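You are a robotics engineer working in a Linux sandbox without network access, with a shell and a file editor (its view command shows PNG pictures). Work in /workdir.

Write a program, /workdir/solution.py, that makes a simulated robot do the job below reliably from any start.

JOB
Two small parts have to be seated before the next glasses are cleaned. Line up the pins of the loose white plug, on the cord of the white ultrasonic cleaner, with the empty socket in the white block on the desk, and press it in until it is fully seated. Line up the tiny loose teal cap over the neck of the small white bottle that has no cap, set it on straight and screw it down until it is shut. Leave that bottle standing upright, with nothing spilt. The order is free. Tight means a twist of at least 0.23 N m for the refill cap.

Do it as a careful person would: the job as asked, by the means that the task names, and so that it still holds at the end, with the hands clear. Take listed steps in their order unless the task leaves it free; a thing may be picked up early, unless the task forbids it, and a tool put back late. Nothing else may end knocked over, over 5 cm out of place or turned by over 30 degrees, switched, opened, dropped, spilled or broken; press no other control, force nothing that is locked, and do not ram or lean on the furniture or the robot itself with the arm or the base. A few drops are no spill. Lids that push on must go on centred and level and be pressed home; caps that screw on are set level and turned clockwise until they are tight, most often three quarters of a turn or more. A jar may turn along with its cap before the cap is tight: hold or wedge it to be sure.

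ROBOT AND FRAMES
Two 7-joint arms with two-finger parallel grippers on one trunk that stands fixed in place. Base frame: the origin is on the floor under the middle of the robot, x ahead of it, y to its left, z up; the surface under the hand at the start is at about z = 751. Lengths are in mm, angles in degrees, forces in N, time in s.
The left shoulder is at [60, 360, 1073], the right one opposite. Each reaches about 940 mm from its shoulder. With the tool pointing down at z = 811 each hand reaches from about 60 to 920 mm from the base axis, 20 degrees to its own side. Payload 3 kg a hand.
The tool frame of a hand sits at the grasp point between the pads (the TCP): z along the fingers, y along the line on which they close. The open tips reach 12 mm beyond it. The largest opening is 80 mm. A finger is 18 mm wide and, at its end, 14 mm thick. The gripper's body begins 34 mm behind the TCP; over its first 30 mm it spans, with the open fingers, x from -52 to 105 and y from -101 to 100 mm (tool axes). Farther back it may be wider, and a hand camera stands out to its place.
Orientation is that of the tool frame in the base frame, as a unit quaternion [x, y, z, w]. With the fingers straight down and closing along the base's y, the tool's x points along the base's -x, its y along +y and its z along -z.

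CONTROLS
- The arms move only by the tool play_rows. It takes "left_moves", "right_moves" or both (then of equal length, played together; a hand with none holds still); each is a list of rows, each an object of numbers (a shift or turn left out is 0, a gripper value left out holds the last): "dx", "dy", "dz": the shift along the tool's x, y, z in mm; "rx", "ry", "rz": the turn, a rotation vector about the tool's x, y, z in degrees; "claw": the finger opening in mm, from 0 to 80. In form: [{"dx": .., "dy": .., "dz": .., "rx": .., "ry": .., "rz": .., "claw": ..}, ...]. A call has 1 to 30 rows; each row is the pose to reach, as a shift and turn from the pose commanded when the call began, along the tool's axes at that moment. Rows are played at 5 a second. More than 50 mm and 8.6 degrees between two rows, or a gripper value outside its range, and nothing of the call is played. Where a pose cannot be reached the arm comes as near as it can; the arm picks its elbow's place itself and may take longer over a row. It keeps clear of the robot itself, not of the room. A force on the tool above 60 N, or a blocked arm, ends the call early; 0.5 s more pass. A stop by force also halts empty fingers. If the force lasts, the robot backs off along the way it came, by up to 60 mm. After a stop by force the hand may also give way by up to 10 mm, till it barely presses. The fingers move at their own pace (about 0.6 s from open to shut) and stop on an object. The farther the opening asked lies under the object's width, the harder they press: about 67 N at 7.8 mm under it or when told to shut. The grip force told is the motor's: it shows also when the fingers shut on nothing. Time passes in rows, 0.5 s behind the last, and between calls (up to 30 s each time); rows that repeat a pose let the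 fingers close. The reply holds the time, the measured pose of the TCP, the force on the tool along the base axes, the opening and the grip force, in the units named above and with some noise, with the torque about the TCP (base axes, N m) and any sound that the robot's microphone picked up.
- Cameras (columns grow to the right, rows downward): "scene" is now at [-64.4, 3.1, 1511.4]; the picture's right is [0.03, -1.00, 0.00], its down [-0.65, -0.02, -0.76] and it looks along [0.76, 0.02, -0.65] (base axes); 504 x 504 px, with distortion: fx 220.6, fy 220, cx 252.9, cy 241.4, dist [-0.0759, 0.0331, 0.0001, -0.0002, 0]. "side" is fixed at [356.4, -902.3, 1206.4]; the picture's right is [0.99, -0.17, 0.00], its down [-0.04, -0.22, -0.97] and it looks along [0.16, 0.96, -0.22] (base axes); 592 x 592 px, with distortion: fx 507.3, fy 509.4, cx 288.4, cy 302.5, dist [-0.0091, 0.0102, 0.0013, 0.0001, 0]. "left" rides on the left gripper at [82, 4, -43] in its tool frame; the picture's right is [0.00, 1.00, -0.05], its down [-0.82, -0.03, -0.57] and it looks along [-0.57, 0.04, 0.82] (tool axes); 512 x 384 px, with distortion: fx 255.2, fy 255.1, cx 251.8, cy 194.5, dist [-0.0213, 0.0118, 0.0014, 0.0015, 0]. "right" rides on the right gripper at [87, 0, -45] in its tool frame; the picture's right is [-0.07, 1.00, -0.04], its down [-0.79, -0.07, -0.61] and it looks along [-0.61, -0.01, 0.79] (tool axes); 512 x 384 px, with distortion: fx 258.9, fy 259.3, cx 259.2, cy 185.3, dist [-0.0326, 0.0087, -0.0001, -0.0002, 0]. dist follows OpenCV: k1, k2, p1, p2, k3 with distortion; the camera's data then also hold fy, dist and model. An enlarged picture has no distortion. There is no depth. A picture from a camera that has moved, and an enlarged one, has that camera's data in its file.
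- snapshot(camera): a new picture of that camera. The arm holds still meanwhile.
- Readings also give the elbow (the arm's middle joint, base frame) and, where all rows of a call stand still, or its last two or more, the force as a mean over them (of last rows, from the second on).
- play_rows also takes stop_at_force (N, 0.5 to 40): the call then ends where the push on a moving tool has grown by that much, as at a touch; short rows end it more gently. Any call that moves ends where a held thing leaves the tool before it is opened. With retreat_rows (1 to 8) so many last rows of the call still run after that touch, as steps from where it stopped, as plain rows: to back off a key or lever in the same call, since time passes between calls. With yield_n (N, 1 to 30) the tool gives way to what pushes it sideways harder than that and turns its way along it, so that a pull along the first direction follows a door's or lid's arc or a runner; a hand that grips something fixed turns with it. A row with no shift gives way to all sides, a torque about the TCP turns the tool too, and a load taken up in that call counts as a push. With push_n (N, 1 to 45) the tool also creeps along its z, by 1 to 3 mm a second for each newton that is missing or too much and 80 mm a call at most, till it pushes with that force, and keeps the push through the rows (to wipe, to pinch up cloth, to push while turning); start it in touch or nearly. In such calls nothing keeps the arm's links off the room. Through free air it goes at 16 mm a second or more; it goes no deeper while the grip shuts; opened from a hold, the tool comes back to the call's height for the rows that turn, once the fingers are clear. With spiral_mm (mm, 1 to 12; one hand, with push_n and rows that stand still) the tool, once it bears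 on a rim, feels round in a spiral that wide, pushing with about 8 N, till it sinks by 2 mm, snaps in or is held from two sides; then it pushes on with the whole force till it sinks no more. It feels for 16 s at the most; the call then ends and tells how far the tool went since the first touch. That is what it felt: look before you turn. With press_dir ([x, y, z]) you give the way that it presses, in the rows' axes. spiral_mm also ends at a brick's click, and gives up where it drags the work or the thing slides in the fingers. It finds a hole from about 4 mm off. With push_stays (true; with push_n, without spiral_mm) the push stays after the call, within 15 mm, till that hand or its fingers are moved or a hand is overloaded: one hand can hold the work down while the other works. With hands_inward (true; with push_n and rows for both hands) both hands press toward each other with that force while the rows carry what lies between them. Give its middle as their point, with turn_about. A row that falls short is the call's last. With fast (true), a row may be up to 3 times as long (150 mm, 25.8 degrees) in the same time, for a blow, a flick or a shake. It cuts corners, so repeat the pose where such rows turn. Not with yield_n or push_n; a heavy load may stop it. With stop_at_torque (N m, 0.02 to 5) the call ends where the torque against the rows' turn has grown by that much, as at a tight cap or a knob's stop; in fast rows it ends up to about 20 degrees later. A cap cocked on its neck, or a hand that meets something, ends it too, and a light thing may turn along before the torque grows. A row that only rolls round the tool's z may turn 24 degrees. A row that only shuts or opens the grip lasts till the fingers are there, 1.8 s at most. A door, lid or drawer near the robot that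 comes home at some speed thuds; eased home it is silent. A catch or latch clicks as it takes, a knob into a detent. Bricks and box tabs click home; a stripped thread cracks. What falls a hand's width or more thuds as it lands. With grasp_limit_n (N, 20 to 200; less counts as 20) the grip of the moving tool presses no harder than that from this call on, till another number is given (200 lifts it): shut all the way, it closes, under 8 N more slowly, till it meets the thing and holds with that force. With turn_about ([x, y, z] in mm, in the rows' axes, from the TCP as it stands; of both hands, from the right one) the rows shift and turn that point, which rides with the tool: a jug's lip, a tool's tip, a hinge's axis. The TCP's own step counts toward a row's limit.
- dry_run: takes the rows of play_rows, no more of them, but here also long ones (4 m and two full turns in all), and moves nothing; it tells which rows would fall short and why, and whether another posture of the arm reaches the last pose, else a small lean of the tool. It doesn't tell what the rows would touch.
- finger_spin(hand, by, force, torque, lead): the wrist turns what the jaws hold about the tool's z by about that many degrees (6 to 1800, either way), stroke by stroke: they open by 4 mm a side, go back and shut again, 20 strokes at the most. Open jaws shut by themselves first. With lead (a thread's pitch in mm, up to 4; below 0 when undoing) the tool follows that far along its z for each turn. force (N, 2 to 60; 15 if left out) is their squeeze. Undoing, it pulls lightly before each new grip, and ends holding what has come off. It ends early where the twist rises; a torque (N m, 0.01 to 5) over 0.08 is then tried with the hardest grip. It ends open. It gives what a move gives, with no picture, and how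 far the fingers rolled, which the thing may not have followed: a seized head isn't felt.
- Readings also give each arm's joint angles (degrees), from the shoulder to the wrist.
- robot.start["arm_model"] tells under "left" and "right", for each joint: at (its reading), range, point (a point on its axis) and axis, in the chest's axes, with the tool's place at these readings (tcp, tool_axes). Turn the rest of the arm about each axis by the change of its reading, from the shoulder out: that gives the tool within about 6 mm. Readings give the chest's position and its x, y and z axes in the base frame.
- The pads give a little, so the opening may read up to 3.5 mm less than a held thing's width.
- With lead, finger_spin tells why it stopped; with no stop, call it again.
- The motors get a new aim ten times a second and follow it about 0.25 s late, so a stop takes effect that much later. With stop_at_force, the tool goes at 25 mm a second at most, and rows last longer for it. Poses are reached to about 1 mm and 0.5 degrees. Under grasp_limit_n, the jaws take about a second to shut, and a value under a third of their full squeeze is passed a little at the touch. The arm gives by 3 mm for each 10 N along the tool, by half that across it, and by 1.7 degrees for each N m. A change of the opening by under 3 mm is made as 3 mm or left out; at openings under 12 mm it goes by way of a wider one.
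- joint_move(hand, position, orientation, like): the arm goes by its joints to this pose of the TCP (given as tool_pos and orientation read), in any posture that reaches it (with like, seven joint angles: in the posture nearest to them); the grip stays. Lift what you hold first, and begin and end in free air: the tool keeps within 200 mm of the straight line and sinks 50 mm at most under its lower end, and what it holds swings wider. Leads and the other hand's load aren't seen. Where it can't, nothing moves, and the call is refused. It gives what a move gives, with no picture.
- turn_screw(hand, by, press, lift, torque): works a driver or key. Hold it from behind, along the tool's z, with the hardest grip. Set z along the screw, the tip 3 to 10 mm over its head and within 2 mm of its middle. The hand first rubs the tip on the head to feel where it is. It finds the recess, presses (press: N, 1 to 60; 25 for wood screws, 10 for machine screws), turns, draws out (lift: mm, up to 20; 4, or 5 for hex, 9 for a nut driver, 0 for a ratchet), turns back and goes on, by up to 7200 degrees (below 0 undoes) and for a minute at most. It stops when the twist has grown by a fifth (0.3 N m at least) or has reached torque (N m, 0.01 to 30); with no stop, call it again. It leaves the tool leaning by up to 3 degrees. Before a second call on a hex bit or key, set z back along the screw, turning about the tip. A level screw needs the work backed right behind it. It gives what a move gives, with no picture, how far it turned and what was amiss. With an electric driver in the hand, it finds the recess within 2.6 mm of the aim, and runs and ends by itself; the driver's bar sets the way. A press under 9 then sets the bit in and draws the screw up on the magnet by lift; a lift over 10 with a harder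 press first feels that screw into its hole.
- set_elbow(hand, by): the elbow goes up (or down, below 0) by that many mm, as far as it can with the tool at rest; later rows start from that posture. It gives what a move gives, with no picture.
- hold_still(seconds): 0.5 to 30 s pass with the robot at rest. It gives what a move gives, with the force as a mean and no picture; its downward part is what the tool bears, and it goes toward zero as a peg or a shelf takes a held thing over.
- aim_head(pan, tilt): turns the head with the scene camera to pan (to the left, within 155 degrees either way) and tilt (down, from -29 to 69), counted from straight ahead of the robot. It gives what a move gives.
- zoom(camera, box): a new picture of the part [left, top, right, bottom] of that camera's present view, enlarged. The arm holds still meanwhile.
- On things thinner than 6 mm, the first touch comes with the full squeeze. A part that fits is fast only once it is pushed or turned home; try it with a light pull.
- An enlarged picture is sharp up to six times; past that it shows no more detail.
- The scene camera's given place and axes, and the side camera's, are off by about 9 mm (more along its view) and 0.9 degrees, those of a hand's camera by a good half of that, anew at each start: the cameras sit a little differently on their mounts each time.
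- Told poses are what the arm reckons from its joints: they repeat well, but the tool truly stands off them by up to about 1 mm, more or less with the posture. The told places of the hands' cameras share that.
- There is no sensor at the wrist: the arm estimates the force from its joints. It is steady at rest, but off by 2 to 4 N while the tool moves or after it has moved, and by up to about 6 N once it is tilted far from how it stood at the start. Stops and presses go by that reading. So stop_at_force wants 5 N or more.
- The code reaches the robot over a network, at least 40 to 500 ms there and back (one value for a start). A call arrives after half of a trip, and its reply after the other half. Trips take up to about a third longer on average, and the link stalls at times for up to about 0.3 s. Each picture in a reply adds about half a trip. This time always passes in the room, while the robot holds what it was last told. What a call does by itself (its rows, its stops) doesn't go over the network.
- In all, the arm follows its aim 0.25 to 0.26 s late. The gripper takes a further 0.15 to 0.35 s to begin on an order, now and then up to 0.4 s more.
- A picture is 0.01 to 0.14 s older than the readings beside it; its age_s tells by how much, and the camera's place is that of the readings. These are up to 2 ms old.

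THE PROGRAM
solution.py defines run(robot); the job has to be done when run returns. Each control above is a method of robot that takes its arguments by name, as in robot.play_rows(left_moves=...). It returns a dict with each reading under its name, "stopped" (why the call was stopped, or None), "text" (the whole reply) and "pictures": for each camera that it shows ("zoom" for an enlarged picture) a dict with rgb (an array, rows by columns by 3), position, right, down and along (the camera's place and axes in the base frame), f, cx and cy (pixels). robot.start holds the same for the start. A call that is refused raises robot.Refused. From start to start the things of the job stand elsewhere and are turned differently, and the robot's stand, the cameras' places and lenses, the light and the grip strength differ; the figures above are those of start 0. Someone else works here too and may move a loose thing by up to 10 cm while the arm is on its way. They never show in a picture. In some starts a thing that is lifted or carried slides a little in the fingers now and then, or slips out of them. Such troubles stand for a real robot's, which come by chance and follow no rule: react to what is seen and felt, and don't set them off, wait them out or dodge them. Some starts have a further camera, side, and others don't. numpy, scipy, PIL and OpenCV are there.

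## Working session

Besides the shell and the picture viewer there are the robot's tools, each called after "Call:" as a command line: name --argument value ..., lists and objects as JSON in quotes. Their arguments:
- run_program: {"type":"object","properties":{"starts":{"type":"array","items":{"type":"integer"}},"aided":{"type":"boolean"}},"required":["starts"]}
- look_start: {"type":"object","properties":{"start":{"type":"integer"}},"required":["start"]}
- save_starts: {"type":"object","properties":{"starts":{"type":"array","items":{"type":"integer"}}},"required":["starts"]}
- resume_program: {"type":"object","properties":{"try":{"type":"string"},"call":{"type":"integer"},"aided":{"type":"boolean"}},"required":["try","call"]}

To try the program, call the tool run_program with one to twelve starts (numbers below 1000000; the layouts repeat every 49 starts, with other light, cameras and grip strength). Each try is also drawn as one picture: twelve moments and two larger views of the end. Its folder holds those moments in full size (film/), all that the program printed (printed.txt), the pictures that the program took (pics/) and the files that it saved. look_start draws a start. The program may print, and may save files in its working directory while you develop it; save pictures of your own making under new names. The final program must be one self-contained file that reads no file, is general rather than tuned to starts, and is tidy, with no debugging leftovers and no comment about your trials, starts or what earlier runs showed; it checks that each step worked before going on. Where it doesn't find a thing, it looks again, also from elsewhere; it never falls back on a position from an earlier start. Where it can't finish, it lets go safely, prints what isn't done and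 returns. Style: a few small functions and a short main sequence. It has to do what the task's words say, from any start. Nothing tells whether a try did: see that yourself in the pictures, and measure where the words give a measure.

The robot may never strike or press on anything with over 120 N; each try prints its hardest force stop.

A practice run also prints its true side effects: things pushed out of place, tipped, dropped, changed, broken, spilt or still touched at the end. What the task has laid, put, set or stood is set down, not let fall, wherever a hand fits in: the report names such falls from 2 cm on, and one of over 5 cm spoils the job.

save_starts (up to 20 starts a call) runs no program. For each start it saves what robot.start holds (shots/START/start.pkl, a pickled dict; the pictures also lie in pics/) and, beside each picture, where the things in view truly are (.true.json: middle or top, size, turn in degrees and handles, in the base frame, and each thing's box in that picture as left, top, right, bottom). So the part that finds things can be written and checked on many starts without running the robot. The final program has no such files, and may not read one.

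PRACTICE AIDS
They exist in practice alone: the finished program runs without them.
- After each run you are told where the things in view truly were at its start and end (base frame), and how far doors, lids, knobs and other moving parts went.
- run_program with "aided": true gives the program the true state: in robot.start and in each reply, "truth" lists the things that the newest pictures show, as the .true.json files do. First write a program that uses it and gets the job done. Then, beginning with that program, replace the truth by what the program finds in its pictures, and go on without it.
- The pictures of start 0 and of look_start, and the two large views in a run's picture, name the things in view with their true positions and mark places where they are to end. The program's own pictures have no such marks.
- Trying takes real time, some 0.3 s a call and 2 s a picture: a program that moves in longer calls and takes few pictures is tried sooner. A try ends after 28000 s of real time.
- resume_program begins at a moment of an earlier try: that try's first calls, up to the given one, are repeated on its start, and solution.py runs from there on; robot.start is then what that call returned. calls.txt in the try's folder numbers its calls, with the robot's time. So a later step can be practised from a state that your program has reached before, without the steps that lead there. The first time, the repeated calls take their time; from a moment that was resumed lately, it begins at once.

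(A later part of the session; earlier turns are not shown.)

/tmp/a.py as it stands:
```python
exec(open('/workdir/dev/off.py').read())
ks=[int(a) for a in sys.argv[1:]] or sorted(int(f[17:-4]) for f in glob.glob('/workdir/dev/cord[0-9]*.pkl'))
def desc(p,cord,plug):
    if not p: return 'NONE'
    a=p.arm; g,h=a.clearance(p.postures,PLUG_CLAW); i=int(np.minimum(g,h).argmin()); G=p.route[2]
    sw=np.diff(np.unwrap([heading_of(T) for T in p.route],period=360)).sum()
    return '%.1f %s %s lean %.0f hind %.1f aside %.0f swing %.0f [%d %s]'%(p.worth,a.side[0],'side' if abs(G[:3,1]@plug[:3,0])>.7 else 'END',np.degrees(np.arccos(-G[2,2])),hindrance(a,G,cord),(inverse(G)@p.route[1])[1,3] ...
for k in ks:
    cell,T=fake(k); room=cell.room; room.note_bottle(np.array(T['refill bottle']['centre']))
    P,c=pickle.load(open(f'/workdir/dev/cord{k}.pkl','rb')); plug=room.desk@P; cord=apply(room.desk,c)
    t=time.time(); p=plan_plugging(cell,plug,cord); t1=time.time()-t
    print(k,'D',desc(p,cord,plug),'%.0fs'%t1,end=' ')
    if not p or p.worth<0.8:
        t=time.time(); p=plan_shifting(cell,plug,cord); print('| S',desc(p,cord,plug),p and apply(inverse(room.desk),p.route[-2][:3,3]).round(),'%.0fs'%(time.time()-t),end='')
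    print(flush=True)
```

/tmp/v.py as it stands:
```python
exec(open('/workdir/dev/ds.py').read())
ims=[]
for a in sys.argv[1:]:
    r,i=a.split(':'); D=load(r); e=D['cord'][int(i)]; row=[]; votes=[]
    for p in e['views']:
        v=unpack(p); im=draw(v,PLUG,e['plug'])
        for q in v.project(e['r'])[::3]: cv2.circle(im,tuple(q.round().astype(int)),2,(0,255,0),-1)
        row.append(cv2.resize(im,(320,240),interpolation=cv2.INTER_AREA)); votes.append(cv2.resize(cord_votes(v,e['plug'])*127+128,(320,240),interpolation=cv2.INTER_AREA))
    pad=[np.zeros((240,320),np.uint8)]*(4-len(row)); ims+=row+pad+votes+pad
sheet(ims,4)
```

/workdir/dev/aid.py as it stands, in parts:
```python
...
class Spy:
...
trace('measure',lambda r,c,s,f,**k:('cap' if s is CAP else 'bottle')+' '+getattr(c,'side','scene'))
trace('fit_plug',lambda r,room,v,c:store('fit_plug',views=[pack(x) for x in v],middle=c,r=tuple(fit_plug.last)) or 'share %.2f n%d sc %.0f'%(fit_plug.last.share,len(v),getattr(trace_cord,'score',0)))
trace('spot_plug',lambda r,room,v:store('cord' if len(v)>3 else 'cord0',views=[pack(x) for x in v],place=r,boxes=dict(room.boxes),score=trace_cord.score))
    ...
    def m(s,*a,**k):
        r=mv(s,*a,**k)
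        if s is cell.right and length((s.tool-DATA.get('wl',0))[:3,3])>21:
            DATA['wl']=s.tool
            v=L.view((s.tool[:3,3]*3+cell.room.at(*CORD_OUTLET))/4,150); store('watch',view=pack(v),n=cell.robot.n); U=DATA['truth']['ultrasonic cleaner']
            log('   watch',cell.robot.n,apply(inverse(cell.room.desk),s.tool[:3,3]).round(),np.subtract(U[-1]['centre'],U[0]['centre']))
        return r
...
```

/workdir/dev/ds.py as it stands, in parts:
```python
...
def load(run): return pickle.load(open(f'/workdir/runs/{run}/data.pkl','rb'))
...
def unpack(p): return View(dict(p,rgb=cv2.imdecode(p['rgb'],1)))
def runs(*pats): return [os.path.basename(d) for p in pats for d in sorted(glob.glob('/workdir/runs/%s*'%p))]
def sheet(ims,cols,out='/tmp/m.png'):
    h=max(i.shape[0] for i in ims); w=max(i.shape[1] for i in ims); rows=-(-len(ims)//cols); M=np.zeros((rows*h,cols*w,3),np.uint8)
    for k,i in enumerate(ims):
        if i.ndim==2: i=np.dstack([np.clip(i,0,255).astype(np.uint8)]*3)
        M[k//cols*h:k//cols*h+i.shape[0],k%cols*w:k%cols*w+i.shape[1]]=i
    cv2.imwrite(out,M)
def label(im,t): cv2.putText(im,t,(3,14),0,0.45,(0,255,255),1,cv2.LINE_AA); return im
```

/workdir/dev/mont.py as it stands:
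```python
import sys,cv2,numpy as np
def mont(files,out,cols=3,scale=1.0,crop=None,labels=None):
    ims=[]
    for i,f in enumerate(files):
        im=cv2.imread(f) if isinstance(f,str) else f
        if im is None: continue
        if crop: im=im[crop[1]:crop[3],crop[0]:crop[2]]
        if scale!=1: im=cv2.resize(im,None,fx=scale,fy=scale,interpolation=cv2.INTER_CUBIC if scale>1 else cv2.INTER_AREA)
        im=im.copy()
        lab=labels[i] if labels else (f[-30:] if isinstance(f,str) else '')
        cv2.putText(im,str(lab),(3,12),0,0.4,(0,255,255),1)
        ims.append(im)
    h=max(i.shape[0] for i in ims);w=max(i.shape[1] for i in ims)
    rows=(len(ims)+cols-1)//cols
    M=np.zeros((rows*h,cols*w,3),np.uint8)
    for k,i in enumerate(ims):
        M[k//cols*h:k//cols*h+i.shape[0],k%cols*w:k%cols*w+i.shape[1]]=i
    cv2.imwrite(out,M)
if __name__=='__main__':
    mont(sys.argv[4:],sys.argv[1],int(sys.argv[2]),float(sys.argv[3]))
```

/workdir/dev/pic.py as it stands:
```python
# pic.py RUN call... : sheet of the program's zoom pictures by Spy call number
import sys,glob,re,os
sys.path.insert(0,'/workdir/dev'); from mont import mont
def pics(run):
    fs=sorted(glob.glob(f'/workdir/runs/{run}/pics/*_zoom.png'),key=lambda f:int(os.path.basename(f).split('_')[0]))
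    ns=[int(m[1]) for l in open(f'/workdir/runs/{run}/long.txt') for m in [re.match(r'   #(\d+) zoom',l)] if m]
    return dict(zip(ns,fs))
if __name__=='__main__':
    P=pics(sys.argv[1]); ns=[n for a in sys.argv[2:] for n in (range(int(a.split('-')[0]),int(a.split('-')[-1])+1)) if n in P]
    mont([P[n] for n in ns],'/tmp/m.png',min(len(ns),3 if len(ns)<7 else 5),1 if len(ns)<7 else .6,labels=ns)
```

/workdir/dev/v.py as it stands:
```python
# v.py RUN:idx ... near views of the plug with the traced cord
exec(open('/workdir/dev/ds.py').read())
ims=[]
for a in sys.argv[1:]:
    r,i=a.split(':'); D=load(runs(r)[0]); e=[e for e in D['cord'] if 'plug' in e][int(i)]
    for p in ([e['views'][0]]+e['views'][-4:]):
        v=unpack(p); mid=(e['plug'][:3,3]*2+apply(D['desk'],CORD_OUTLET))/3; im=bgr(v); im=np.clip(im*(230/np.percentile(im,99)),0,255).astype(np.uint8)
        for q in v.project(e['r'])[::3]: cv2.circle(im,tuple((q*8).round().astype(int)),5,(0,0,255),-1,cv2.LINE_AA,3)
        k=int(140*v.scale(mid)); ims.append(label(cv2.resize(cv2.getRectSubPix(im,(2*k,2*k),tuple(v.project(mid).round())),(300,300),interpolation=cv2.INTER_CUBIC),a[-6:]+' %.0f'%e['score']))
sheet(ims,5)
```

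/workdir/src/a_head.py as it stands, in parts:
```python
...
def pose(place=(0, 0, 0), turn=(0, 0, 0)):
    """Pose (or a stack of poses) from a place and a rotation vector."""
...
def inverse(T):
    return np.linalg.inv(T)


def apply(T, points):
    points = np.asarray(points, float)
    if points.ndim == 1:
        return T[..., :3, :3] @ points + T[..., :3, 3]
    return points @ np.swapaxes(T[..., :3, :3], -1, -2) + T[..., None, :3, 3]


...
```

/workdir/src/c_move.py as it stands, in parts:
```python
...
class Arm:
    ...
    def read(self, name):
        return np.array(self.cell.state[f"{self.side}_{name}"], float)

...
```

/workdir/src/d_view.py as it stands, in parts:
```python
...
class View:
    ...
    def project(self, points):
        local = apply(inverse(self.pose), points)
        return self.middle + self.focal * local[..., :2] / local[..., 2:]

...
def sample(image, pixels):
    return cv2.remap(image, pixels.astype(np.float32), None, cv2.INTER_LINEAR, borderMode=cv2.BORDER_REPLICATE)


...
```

```bash
cd /workdir && cat > dev/pics.py <<'E'
# pics.py RUN:a-b ...: small sheet of zoom pictures
import sys; sys.path.insert(0,'/workdir/dev')
from pic import pics
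exec(open('/workdir/dev/ds.py').read())
import json
os.path.exists('/tmp/m.png') and os.remove('/tmp/m.png')
ims=[]; W=int(os.environ.get('W',280))
for a in sys.argv[1:]:
    r,*sp=a.split(':'); P=pics(runs(r)[0])
    for s in sp:
        for n in range(int(s.split('-')[0]),int(s.split('-')[-1])+1):
            if n in P:
                im=cv2.imread(P[n]); im=np.clip(im*(225/np.percentile(im,99)),0,255).astype(np.uint8)
                try:
                    if json.load(open(P[n][:-3]+'json'))['down'][2]>0: im=im[::-1,::-1]
                except Exception: pass
                ims.append(label(cv2.resize(im,(W,W*3//4),interpolation=cv2.INTER_AREA),r[9:]+' #%d'%n))
sheet(ims,min(len(ims),1700//W))
E
for s in 263 282 288; do grep -A75 "plan_unhooking Plan" runs/062_start$s/long.txt | grep -E "zoom|TROUBLE" | awk '{printf $1" "}'; echo; done; grep -A16 -m1 "plan_unhooking Plan" runs/062_start282/long.txt | cut -c1-200 | tail -9
```

```text
#121 #124 #127 #134 #141 #150 
#114 #116 #120 #125 TROUBLE #138 #139 #140 #141 #142 #149 #153 #156 #157 #161 #162 #197 #200 #203 #207 TROUBLE #220 
#120 #122 #125 #131 TROUBLE #144 #145 #146 #147 #148 #155 #159 #162 #163 #166 #167 
   #102 play_ l 159.6 [508.5, 53.0, 765.6] F [-1.0, 1.7, 0.3] Tz 0.03 0.05 gap 32.2 0.0 [ 27.  35.  14. 123. -80.  47. -35.]  
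   #103 play_ l 161.0 [508.6, 54.3, 764.3] F [-1.0, 1.9, 0.8] Tz 0.08 0.05 gap 32.2 0.1 [ 28.  35.  14. 123. -81.  47. -34.]  
   #104 play_ l 162.2 [508.6, 53.1, 764.5] F [-1.2, 1.9, 1.5] Tz -0.04 0.05 gap 32.2 0.1 [ 28.  35.  14. 123. -81.  47. -34.]  
   #105 play_ l 163.4 [508.7, 53.3, 764.3] F [-0.9, 0.1, 0.4] Tz 0.19 0.07 gap 32.2 0.1 [ 28.  35.  14. 122. -80.  47. -35.]  
   #106 play_ l 166.5 [508.8, 53.0, 765.0] F [-0.5, 0.7, 2.8] Tz 0.07 0.07 gap 5.3 31.3 [ 28.  35.  14. 122. -80.  48. -35.]  
   #107 play_ l 167.6 [508.4, 54.1, 773.9] F [-0.3, 1.0, 0.5] Tz -0.07 0.04 gap 5.3 31.7 [ 27.  33.  14. 123. -80.  47. -35.]  
   #108 play_ l 169.2 [551.4, 19.9, 776.2] F [-0.8, 1.6, 0.9] Tz -0.01 0.05 gap 5.3 30.6 [ 25.  36.  13. 118. -94.  35. -49.]  
   #109 play_ l 170.8 [595.5, -13.1, 778.5] F [-1.4, 0.7, 1.3] Tz -0.07 0.05 gap 5.3 31.4 [  23.   42.   11.  108. -107.   22.  -65.]  
   #110 play_ l 172.5 [638.3, -45.9, 780.8] F [0.1, -0.9, 1.3] Tz 0.08 0.03 gap 5.3 31.5 [  20.   50.   10.   94. -106.    5.  -90.]  
```

```bash
cd /workdir && python dev/pics.py 062_start263:121-134 062_start282:114-125:197-207 062_start288:120-131 062_start263:141-150
```

```text
(no output)
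```

View /tmp/m.png

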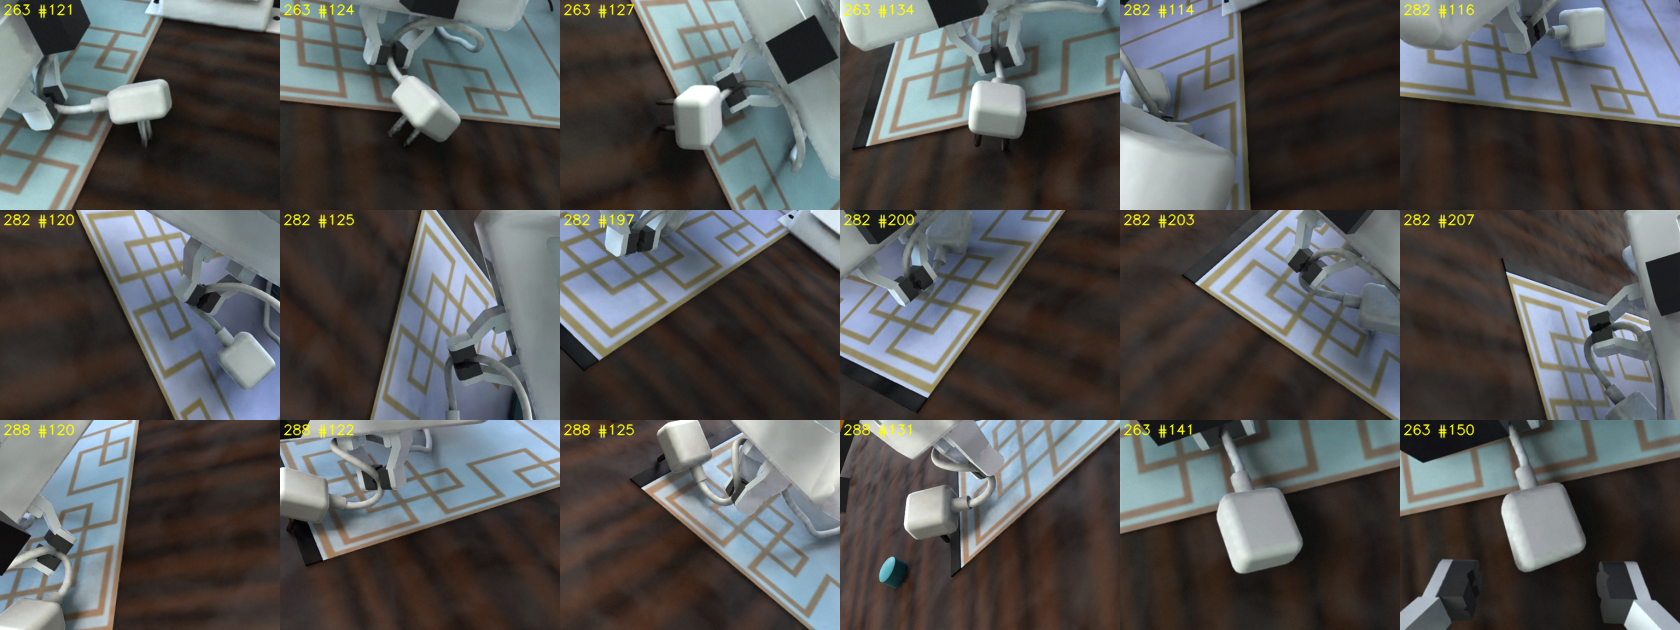

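```bash
cd /workdir && cat > /tmp/q.py <<'E'
exec(open('/workdir/dev/ds.py').read())
ims=[]
for r in ('062_start263','062_start282','062_start288'):
    D=load(r); e=D['cord'][0]; P=e['plug']; print(r, apply(inverse(P),e['r'])[3:31:3].round().astype(int).tolist())
    V=[unpack(p) for p in D['fit_plug'][0]['views']]; v=max(V,key=lambda v:abs(v.pose[:3,2]@P[:3,0]))
    g=np.stack(np.broadcast_arrays(0,np.linspace(-90,30,480)[None],np.linspace(60,-35,380)[:,None]),-1)
    im=sample(v.rgb,v.project(apply(P,g)))[...,::-1]; im=np.ascontiguousarray(np.clip(im*230/np.percentile(im,99),0,255).astype(np.uint8))
    for k,q in list(enumerate(apply(inverse(P),e['r'])))[:40:3]: cv2.putText(im,str(k),(int((q[1]+90)*4),int((60-q[2])*4)),0,.4,(0,0,255))
    ims.append(im)
sheet(ims,3)
E
python /tmp/q.py
```

```text
062_start263 [[0, -34, 2], [-1, -44, 2], [0, -53, 4], [2, -62, 8], [3, -68, 13], [3, -70, 22], [1, -66, 30], [0, -60, 37], [0, -51, 42], [-1, -42, 44]]
062_start282 [[-1, -34, 2], [-2, -43, 3], [-2, -53, 5], [-1, -61, 9], [1, -67, 16], [1, -67, 24], [-1, -64, 32], [-3, -58, 40], [-4, -52, 47], [-3, -44, 53]]
062_start288 [[0, -34, 2], [-1, -44, 3], [-2, -53, 4], [-2, -61, 8], [-1, -67, 15], [-1, -68, 24], [1, -64, 31], [5, -56, 34], [9, -47, 34], [12, -38, 33]]
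```

View /tmp/m.png

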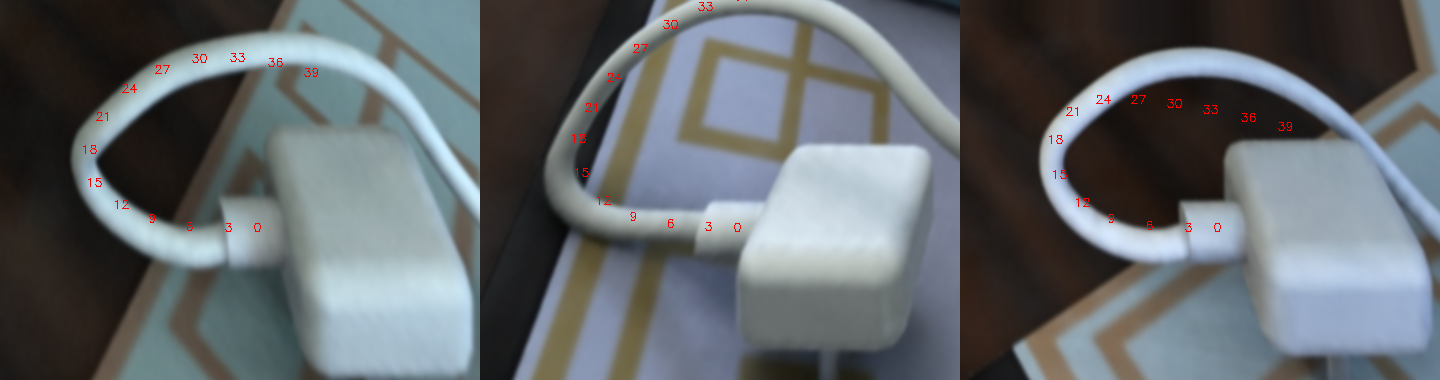

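```bash
cd /workdir && python dev/v.py 062_start263:1 062_start288:1 && cp /tmp/m.png /tmp/a.png && python dev/tops.py 062_start263:1 062_start288:1 062_start282:1 && python -c "
import cv2,numpy as np
a=cv2.imread('/tmp/a.png');b=cv2.imread('/tmp/m.png');b=np.pad(b,((0,0),(0,a.shape[1]-b.shape[1]),(0,0)));cv2.imwrite('/tmp/m.png',np.vstack([a,b[100:]]))"
```

```text
(no output)
```

View /tmp/m.png

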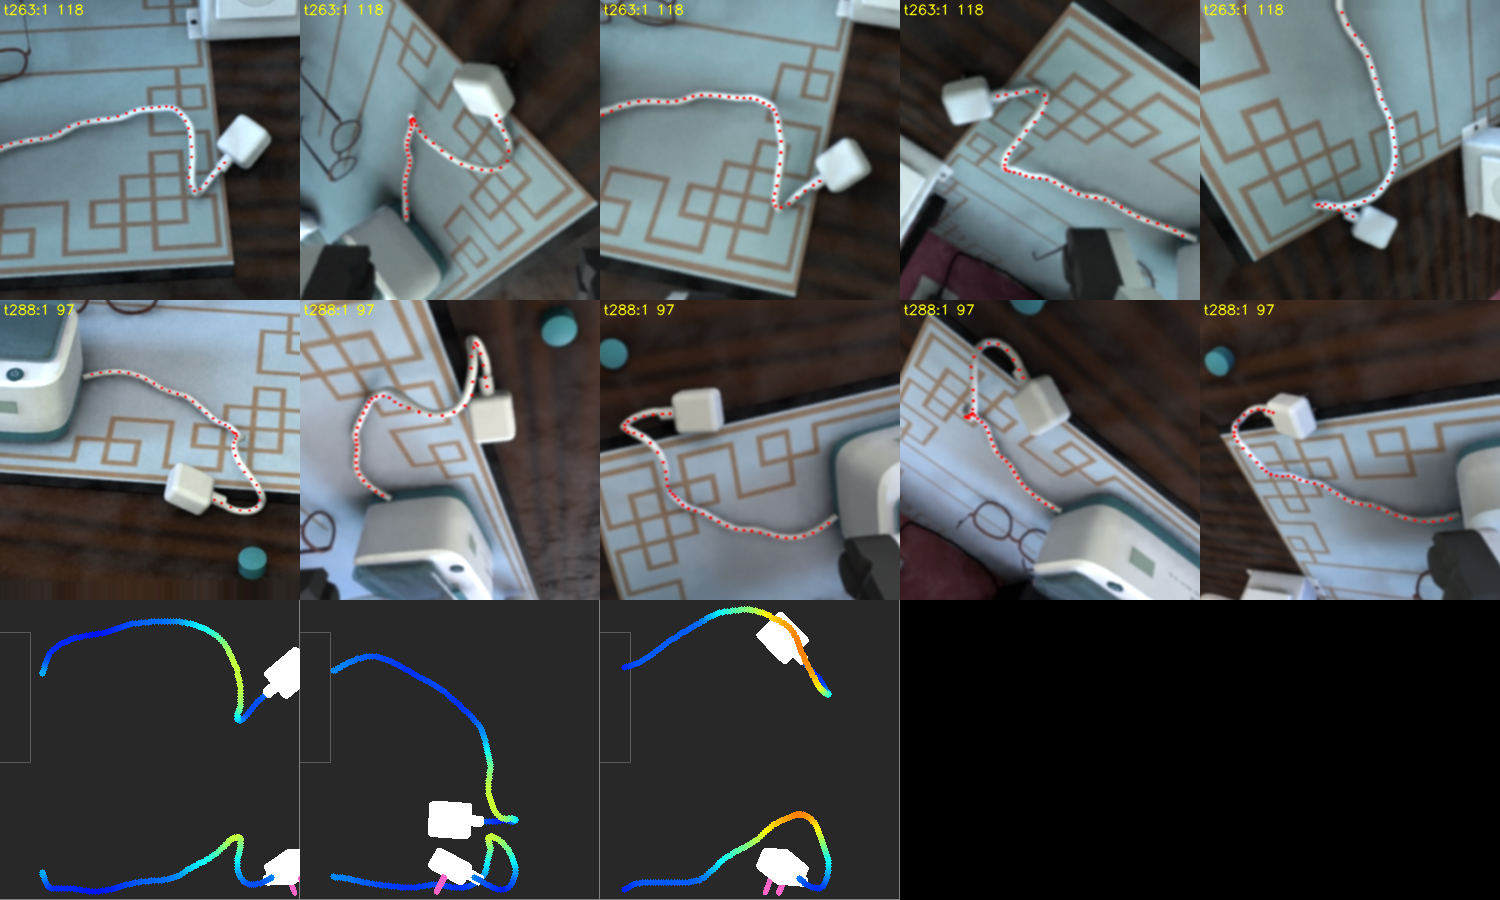

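```bash
cd /workdir && wc -l src/*.py && cat src/a_head.py src/b_arm.py src/c_move.py
```

```text
   89 src/a_head.py
   64 src/b_arm.py
  298 src/c_move.py
   82 src/d_view.py
   96 src/e_fit.py
  191 src/f_find.py
  183 src/g_cap.py
  208 src/h_plug.py
  182 src/i_plugging.py
   23 src/j_main.py
 1416 total
"""Screw the cap on the refill bottle and plug in the ultrasonic cleaner.

Lengths are in mm and angles in degrees; a pose is a 4 x 4 matrix in the base frame.
"""
import contextlib
import itertools
from collections import namedtuple

import cv2
import numpy as np
from scipy import ndimage
from scipy.optimize import least_squares
from scipy.spatial.distance import cdist
from scipy.spatial.transform import Rotation
from scipy.stats import binom

UP = np.array([0.0, 0.0, 1.0])
TEAL, WHITE = (-1, 1, 0), (1, 1, -1)
PLUG_WIDTH, PLUG_CLAW, CORD_WIDTH, CORD_CLAW = 38, 52, 6.5, 32
CORD_OUTLET, CORD_LENGTH = (-165, 292, 16), 380
SWING_SPOTS = (-180, 55, 0), (-195, 100, 0), (-240, 110, 0)
RNG = np.random.default_rng(0)
SEEDS = np.array([(-a, 20, a, 110, b, 40, c) for a in (-40, 0, 40) for b in (-90, 0, 90) for c in (-130, 40)], float)

Plan = namedtuple("Plan", "worth arm route postures")
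Fit = namedtuple("Fit", "share place")


class Failed(Exception):
    """A step could not be done."""


# ---------------------------------------------------------------- geometry

def unit(v):
    return v / np.maximum(np.linalg.norm(v, axis=-1, keepdims=True), 1e-9)


def length(v):
    return np.linalg.norm(v, axis=-1)


def pose(place=(0, 0, 0), turn=(0, 0, 0)):
    """Pose (or a stack of poses) from a place and a rotation vector."""
    place, turn = np.broadcast_arrays(np.asarray(place, float), np.asarray(turn, float))
    T = np.tile(np.eye(4), place.shape[:-1] + (1, 1))
    T[..., :3, :3] = Rotation.from_rotvec(np.radians(turn)).as_matrix()
    T[..., :3, 3] = place
    return T


def turn_of(T):
    return np.degrees(Rotation.from_matrix(T[..., :3, :3]).as_rotvec())


def inverse(T):
    return np.linalg.inv(T)


def apply(T, points):
    points = np.asarray(points, float)
    if points.ndim == 1:
        return T[..., :3, :3] @ points + T[..., :3, 3]
    return points @ np.swapaxes(T[..., :3, :3], -1, -2) + T[..., None, :3, 3]


def shifted(T, by):
    return pose(by) @ T


def tool_pose(place, heading, lean=0.0):
    """Fingers down with the camera towards heading, then the fingers swung that way by lean."""
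    return pose(place, (0, 0, heading)) @ pose(turn=(0, -lean, 0)) @ pose(turn=(180, 0, 0))


def bearing(v):
    return np.degrees(np.arctan2(v[1], v[0]))


def heading_of(tool):
    return bearing(np.cross(UP, tool[:3, 1]))


def between(A, B, shares):
    """Poses on the straight way from A to B."""
    step = inverse(A) @ B
    return [A @ pose(step[..., :3, 3] * s, turn_of(step) * s) for s in shares]


# ---------------------------------------------------------------- arm model and planning

class Kinematics:
    """One arm as a chain of joints, wrapped in spheres. Works on stacks of postures."""

    def __init__(self, model, chest, camera):
        self.zero = np.array(model["at"])
        self.low, self.high = np.array(model["range"]).T
        self.low[3] = 35  # keeps the elbow short of its full stretch
        self.points = np.array(model["point"]) + chest
        self.axes = unit(np.array(model["axis"]))
        self.cross = np.cross(np.eye(3), self.axes[:, None])
        self.tool = pose(np.array(model["tcp"]) + chest, turn_of(np.array(model["tool_axes"]).T))
        shoulder, elbow, wrist = self.points[[1, 3, 4]]
        back = self.axes[4] * np.sign(self.axes[4] @ (elbow - wrist))
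        forearm = ((0, 0, 58), (0, 65, 62), (70, 88, 42), (130, 80, 42), (190, 40, 62), (250, 0, 65), (320, 0, 68))
        self.links = [(4, wrist + b * back + s * self.axes[5], r) for b, s, r in forearm] + [
            (2, elbow, 95), (2, (shoulder + elbow) / 2, 90),
            (0, shoulder, 125), (0, shoulder - 140 * UP, 90), (0, shoulder - 280 * UP, 105)]
        self.hand = np.array(
            [(0, y, -53, 21) for y in np.linspace(-82, 82, 9)] + [(0, y, -80, 30) for y in np.linspace(-75, 75, 7)]
            + [(-38, y, z, 18) for y in (-12, 12) for z in (-54, -72)]
            + [(*apply(camera, (0, 0, -15)), 22), (60, 0, -78, 16)]
            + [(0, 88, -105, 16), (0, 0, -128, 50), (0, -62, -122, 32), (0, 0, -190, 56), (0, 0, -245, 56)])

    def chain(self, Q):
        """The motion of each link away from the model's posture."""
        a = np.radians(Q - self.zero)[..., None, None]
        R = np.eye(3) + np.sin(a) * self.cross + (1 - np.cos(a)) * (self.cross @ self.cross)
        T = np.tile(np.eye(4), Q.shape + (1, 1))
        T[..., :3, :3] = R
        T[..., :3, 3] = self.points - np.einsum("bjkl,jl->bjk", R, self.points)
        for j in range(1, 7):
            T[:, j] = T[:, j - 1] @ T[:, j]
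        return T

    def solve(self, Q, goals, steps=40):
        """Postures near Q that reach the goals, and which of them do."""
        for _ in range(steps):
            T = self.chain(Q)
            tool = T[:, 6] @ self.tool
            miss = np.c_[(goals[..., :3, 3] - tool[:, :3, 3]) / 300,
                         np.radians(turn_of(goals[..., :3, :3] @ tool[:, :3, :3].swapaxes(1, 2)))]
            axes = np.einsum("bjkl,jl->bjk", T[..., :3, :3], self.axes)
            points = np.einsum("bjkl,jl->bjk", T[..., :3, :3], self.points) + T[..., :3, 3]
            J = np.concatenate([np.cross(axes, tool[:, None, :3, 3] - points) / 300, axes], 2)
            step = np.degrees(J @ np.linalg.solve(J.swapaxes(1, 2) @ J + 1e-3 * np.eye(6), miss[..., None]))[..., 0]
            Q = np.clip(Q + step / np.maximum(1, length(step) / 40)[:, None], self.low + 2, self.high - 2)
        return Q, length(miss) < 2e-3

    def hand_spheres(self, claw):
        """Centres and radii in the tool frame. The fingertips are left out, as they go among the things."""
        hand = np.array([(0, claw / 2 + 14, -22, 13), (0, -claw / 2 - 14, -22, 13), *self.hand])
        return hand[:, :3], hand[:, 3]

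    def spheres(self, Q, claw):
        T, (hand, radii) = self.chain(Q), self.hand_spheres(claw)
        centres = [apply(T[:, 6] @ self.tool, hand)] + [apply(T[:, j], [c]) for j, c, _ in self.links]
        return np.concatenate(centres, 1), np.r_[radii, [r for _, _, r in self.links]]

    def slack(self, Q):
        return np.minimum(Q - self.low, self.high - Q).min(-1)


class Room:
    """Boxes that the arms keep clear of, in the desk frame.

    That frame lies on the desk under the socket's holes, with x into the socket and y to the left.
    """

    def __init__(self):
        self.desk = None
        self.boxes = {
            "shelf": [(-80, 95, 250), (235, 1000, 320)], "shelf end": [(-80, 68, 234), (235, 95, 320)],
            "shelf leg": [(50, 68, 0), (200, 105, 250)], "block": [(0, -54, 0), (70, 54, 128)],
            "cleaner": [(-252, 290, 0), (-122, 500, 100)], "glasses": [(-52, 229, 0), (-22, 365, 44)],
            "temples": [(-40, 240, 0), (115, 380, 42)],
            "lamp": [(-80, -240, 285), (240, -60, 460)], "monitor": [(70, 400, 320), (170, 1030, 680)],
            "jug": [(-530, 615, 0), (-245, 940, 150)], "left things": [(-300, 545, 0), (235, 1200, 130)],
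            "back": [(130, -400, 0), (400, 1200, 250)], "wall": [(240, -900, 0), (400, 1500, 1500)],
            "side wall": [(-1500, -900, 0), (400, -720, 1500)]}

    def at(self, *point):
        return apply(self.desk, point)

    def at_block(self, points):
        x, y, _ = apply(inverse(self.desk), points).T
        return (x > -5) & (y < 85)

    def note_bottle(self, foot):
        """The bottle is kept as its axis; clearance() adds its radius."""
        x, y, _ = apply(inverse(self.desk), foot)
        self.boxes["bottle"] = [(x, y, 0), (x, y, 90)]

    def clearance(self, centres, radii, skip):
        """For each set of spheres, the least gap to the boxes and the least height over the desk."""
        local = apply(inverse(self.desk), centres).astype(np.float32).T.copy()
        gaps = np.inf
        for name, box in self.boxes.items():
            if name not in skip:
                gap = np.sqrt(sum((v - v.clip(low, high)) ** 2 for v, low, high in zip(local, *np.float32(box))))
                gaps = np.minimum(gaps, gap - 23 * (name == "bottle"))
        return (gaps.T - radii).min(1), (local[2].T - radii).min(1)

    def hides(self, target, eye):
        line = np.linspace(target + unit(eye - target), eye, 100)[None]
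        return self.clearance(line, 0, skip=("glasses", "temples", "jug"))[0][0] <= 0


class Arm:
    """One arm: its readings, its moves and the choice of its postures."""

    def __init__(self, cell, side):
        self.cell, self.side, self.width = cell, side, np.inf
        self.mount = inverse(self.tool) @ cell.lenses[side].pose
        self.kin = Kinematics(cell.state["arm_model"][side], cell.state["chest position"], self.mount)
        self.rest = tool_pose((400, 480 if side == "left" else -480, 1200), 180)

    def read(self, name):
        return np.array(self.cell.state[f"{self.side}_{name}"], float)

    @property
    def tool(self):
        return pose(self.read("tool_pos"), Rotation.from_quat(self.read("orientation")).as_rotvec(degrees=True))

    @property
    def other(self):
        return self.cell.right if self.side == "left" else self.cell.left

    def play(self, steps, claw=None, **options):
        """Play steps given in the tool frame; tells why the call was stopped, if it was."""
        rows = [dict(zip(("dx", "dy", "dz", "rx", "ry", "rz"), map(float, (*T[:3, 3], *turn_of(T))))) for T in steps]
        if claw is not None:
            rows = [dict(row, claw=float(claw)) for row in rows]
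        return self.cell.do("play_rows", **{f"{self.side}_moves": rows}, **options)["stopped"]

    def move(self, goal, pace=40, **options):
        """Go straight to the goal. The last row is short, so that the arm settles exactly."""
        step = inverse(self.tool) @ goal
        way, turn = length(step[:3, 3]), length(turn_of(step))
        count = int(max(way / pace, turn / 8)) + 1
        if count > 28:
            return self.move(between(self.tool, goal, [0.5])[0], pace, **options) or self.move(goal, pace, **options)
        last = 1 / max(way / 2.5, turn / 1.2, 1)
        shares = [*np.linspace(0, 1 - last, count + 1)[1:], 1] if last < 0.5 else [1]
        return self.play(between(np.eye(4), step, shares), **options)

    def settle(self, goal):
        """Go to the goal and take out what error is left."""
        self.move(goal, 20)
        for _ in range(3):
            step = inverse(self.tool) @ goal
            if max(length(step[:3, 3]), length(turn_of(step))) < 0.3:
                break
            self.play([step @ pose((0, 0, -2.5))] * 2 + [step])

    def grip(self, claw, force=200):
        self.width = np.inf
        self.play([np.eye(4)], claw, grasp_limit_n=force)

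    def clearance(self, Q, claw, skip=(), beside=None):
        """For each posture, the least gap to the room and the robot, and the least height over the desk."""
        centres, radii = self.kin.spheres(Q, claw)
        gap, height = self.cell.room.clearance(centres[:, :-3], radii[:-3], skip)
        beside = self.other.read("joint angles") if beside is None else beside
        others, sizes = self.other.kin.spheres(beside[None], 60)
        apart = (cdist(centres.reshape(-1, 3), others[0]) - sizes).min(1).reshape(len(Q), -1)
        own = length(centres[:, :-8, None] - centres[:, None, -4:]) - radii[:-8, None] - radii[-4:]
        return np.minimum(gap, np.minimum((apart - radii).min(1), own.min((1, 2)))), height

    def hand_gaps(self, routes, claw, floor=0, skip=()):
        """For each route (a list of poses), the least gap that the hand alone has at its poses."""
        centres, radii = self.kin.hand_spheres(claw)
        gap, height = self.cell.room.clearance(apply(np.reshape(routes, (-1, 4, 4)), centres), radii, skip)
        return np.minimum(gap, height - floor).reshape(len(routes), -1).min(1)

    def choose(self, routes, claw, merit=0.0, margin=25, least=0, floor=0, skip=(), beside=None, until=99, seeds=SEEDS):
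        """Of several routes the best that the arm can follow clear of everything, or None.

        The other arm stands in the posture beside, else as it is now, until that pose of the route is reached.
        """
        if not routes:
            return None
        routes, now, gap = np.array(routes), self.read("joint angles"), self.hand_gaps(routes, claw, floor, skip)
        merit = RNG.normal(merit, self.cell.variety, len(routes))
        promise = np.where(gap > least, merit + 2 * np.minimum(gap / margin, 1), -np.inf)
        order, best = np.argsort(-promise)[:min(900, (gap > least).sum())], None
        for batch in (order[k:k + 30] for k in range(0, len(order), 30)):
            if best and best.worth > promise[batch[0]] + 0.3:
                break
            index = np.repeat(batch, len(seeds) + 1)
            Q = np.tile([now, *seeds], (len(batch), 1))[:, None]
            ease = np.full(len(Q), np.inf)
            for step in range(4 * routes.shape[1] - 3):
                goals, = between(routes[index, step // 4], routes[index, (step + 3) // 4], [step % 4 / 4])
                postures, keep = self.kin.solve(Q[:, -1], goals, 5 if step else 20)
                gap_now, height = self.clearance(postures, claw, skip, beside if step <= 4 * until else np.zeros(7))
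                gap_now = np.minimum(gap_now, height - floor)
                ease = np.minimum(ease, 2 * np.minimum(gap_now / margin, 1) + np.minimum(self.kin.slack(postures) / 20, 1))
                keep &= gap_now > least
                Q, index, ease = np.concatenate([Q, postures[:, None]], 1)[keep], index[keep], ease[keep]
                if not len(Q):
                    break
            worth = ease + merit[index] - length(Q[:, 1, :5:2]) / 400 - length(Q[:, 1] - now) / 600
            best = best_plan([best] + [Plan(w, self, routes[i], q[1::4]) for w, i, q in zip(worth, index, Q)])
        return best

    def rate(self, ways):
        """For chains of postures: their cost, the way covered along each, and how far it stays within safe gaps."""
        Q = ways.reshape(-1, 7)
        gap, height = np.reshape(self.clearance(Q, self.read("finger_gap")), (2, len(ways), -1))
        places = (self.kin.chain(Q)[:, 6] @ self.kin.tool)[:, :3, 3].reshape(len(ways), -1, 3)
        strides = length(np.gradient(places, axis=1)) + 2 * length(np.gradient(ways, axis=1))
        risk = 60 * np.maximum(0, 1 - gap / 90) ** 3 + 30 * np.maximum(0, 1 - height / 160) ** 2
        run, gap = strides.cumsum(1), np.minimum(gap, height)
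        needed = np.minimum(gap[:, :1] + run / 12, gap[:, -1:] + (run[:, -1:] - run) / 12).clip(max=45) - 10
        return (strides * (1 + risk)).sum(1), run, (gap - needed).min(1)

    def way_to(self, goal):
        """Postures that lead to the goal in short stages, well clear of things and high over the desk."""
        curve = binom.pmf(range(5), 4, np.linspace(0, 1, 60)[:, None])
        best = np.linspace(self.read("joint angles"), goal, 5)
        for spread in (0, 35, 50, 70):
            middle = best
            while spread > 4:
                knots = np.tile(best, (32, 1, 1))
                knots[1:, 1:4] = RNG.normal(middle[1:4], spread, (31, 3, 7)).clip(self.kin.low + 5, self.kin.high - 5)
                cost, _, safety = self.rate(curve @ knots)
                knots = knots[np.argsort(cost - 100 * np.minimum(safety, 0))]
                best, middle, spread = knots[0], knots[:6].mean(0), spread * 0.8
            cost, run, safety = (value[0] for value in self.rate(curve @ best[None]))
            if safety > 0 and (spread or cost < 1.3 * run[-1]):
                stops = np.linspace(0, run[-1], int(run[-1] / 220) + 2)[1:]
                return (curve @ best)[np.searchsorted(run, stops)]
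        raise Failed("the arm has no clear way")

    def travel(self, goal):
        """Go to a posture by the joints."""
        for Q in self.way_to(goal):
            T = self.kin.chain(Q[None])[0, 6] @ self.kin.tool
            if self.cell.do("joint_move", hand=self.side, position=T[:3, 3].tolist(), like=Q.tolist(),
                            orientation=Rotation.from_matrix(T[:3, :3]).as_quat().tolist())["stopped"]:
                raise Failed("the arm met something on its way")

    def park(self):
        if length((self.tool - self.rest)[:3, 3]) > 20 and not self.holds():
            self.travel(sure(self.choose([[self.rest]], 80)).postures[0])

    def view(self, target, reach):
        """An enlarged picture of what lies within reach of the target."""
        return self.cell.zoom(self.side, self.tool @ self.mount, target, reach)

    def aim(self, target, side, slope, distance, rolls=range(-180, 180, 30)):
        """Point the camera at the target from about that side, slope and distance; tells whether it could."""
        for back, drop, swing in itertools.product((0, 50, 110, 190), (0, 12, -12), (0, 20, -20)):
            camera = pose(target, (side + swing + 90) * UP) @ pose(turn=(drop - slope - 90, 0, 0))
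            camera = camera @ pose((0, 0, -distance - back))
            if not self.cell.room.hides(target, camera[:3, 3]):
                routes = [[camera @ pose(turn=roll * UP) @ inverse(self.mount)] for roll in rolls]
                plan = self.choose(routes, 80, margin=80, least=45, floor=65)
                if plan:
                    self.travel(plan.postures[0])
                    return True
        return False

    def approach(self, goal):
        """Go to the goal gently; on meeting something, go back."""
        start = self.tool
        if self.move(goal, 5, stop_at_force=12):
            self.move(start, 15)
            raise Failed("the hand met something on its way")
        self.settle(goal)

    def holds(self):
        return abs(self.read("finger_gap") - self.width) < 5

    def take(self, width, force=200):
        self.grip(0, force)
        self.width = width
        if not self.holds():
            raise Failed("the fingers missed what they should take")

    def carry(self, way):
        for goal in way:
            if self.move(goal, 15) or not self.holds():
                raise Failed("what the hand carried slipped out or got caught")

    def put_down(self, way):
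        """Carry what is held along the way, the last leg of it only till it touches."""
        self.carry(way[:-1])
        self.move(way[-1], 5, stop_at_force=7)

    def press(self, direction, force, **options):
        self.play([np.eye(4)] * 12, push_n=force, press_dir=(direction @ self.tool[:3, :3]).tolist(), **options)

    def withdraw(self, claw, way):
        """Let go and draw back along the fingers, as far as there is room for it."""
        self.grip(claw)
        ways = np.linspace(20, way, 5)
        routes = [[self.tool, self.tool @ pose(-back * UP)] for back in ways]
        plan = self.choose(routes, claw, ways / 50, margin=10, least=-30, floor=-30, skip=["bottle"], seeds=())
        self.move((plan.route if plan else routes[0])[1], 15)


def best_plan(plans):
    return max(filter(None, plans), key=lambda plan: plan.worth, default=None)


def sure(plan):
    if plan is None:
        raise Failed("no arm can get there")
    return plan


def begin(plans):
    """Bring an arm to the start of the best of the plans."""
    plan = sure(best_plan(plans))
    plan.arm.other.park()
    plan.arm.travel(plan.postures[0])
    return plan


class Cell:
    """The robot with its newest readings, and the room."""

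    def __init__(self, robot):
        self.robot, self.state, self.room, self.sounds = robot, dict(robot.start), Room(), ""
        self.variety = 0.0  # grows with each new try of a step, so that other plans get their turn
        self.lenses = {name: View(picture) for name, picture in robot.start["pictures"].items()}
        self.corrections = {name: np.eye(4) for name in self.lenses}
        self.arms = self.left, self.right = Arm(self, "left"), Arm(self, "right")

    def do(self, control, **arguments):
        try:
            reply = getattr(self.robot, control)(**arguments)
        except self.robot.Refused as refusal:
            raise Failed(f"{control} was refused: {refusal}") from None
        self.state.update(reply)
        self.sounds += "".join(line for line in reply["text"].splitlines() if line.startswith("heard"))
        return reply

    def park(self):
        for arm in self.arms:
            arm.park()

    def turn_head(self, pan, tilt):
        self.do("aim_head", pan=pan, tilt=tilt)
        self.lenses["scene"] = View(self.do("snapshot", camera="scene")["pictures"]["scene"])

    def view(self, target, reach):
        """An enlarged picture from the head of what lies within reach of the target."""
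        return self.zoom("scene", self.lenses["scene"].pose, target, reach)

    def zoom(self, camera, place, target, reach):
        lens = self.lenses[camera]
        x, y, depth = apply(inverse(place @ self.corrections[camera]), target)
        half = lens.size * min(0.5, reach * lens.focal / depth / lens.size[1])
        middle = np.clip(lens.middle + lens.focal * np.array([x, y]) / depth, half, lens.size - half)
        box = [int(v) for v in (*(middle - half), *(middle + half))]
        return View(self.do("zoom", camera=camera, box=box)["pictures"]["zoom"], self.corrections[camera])
```

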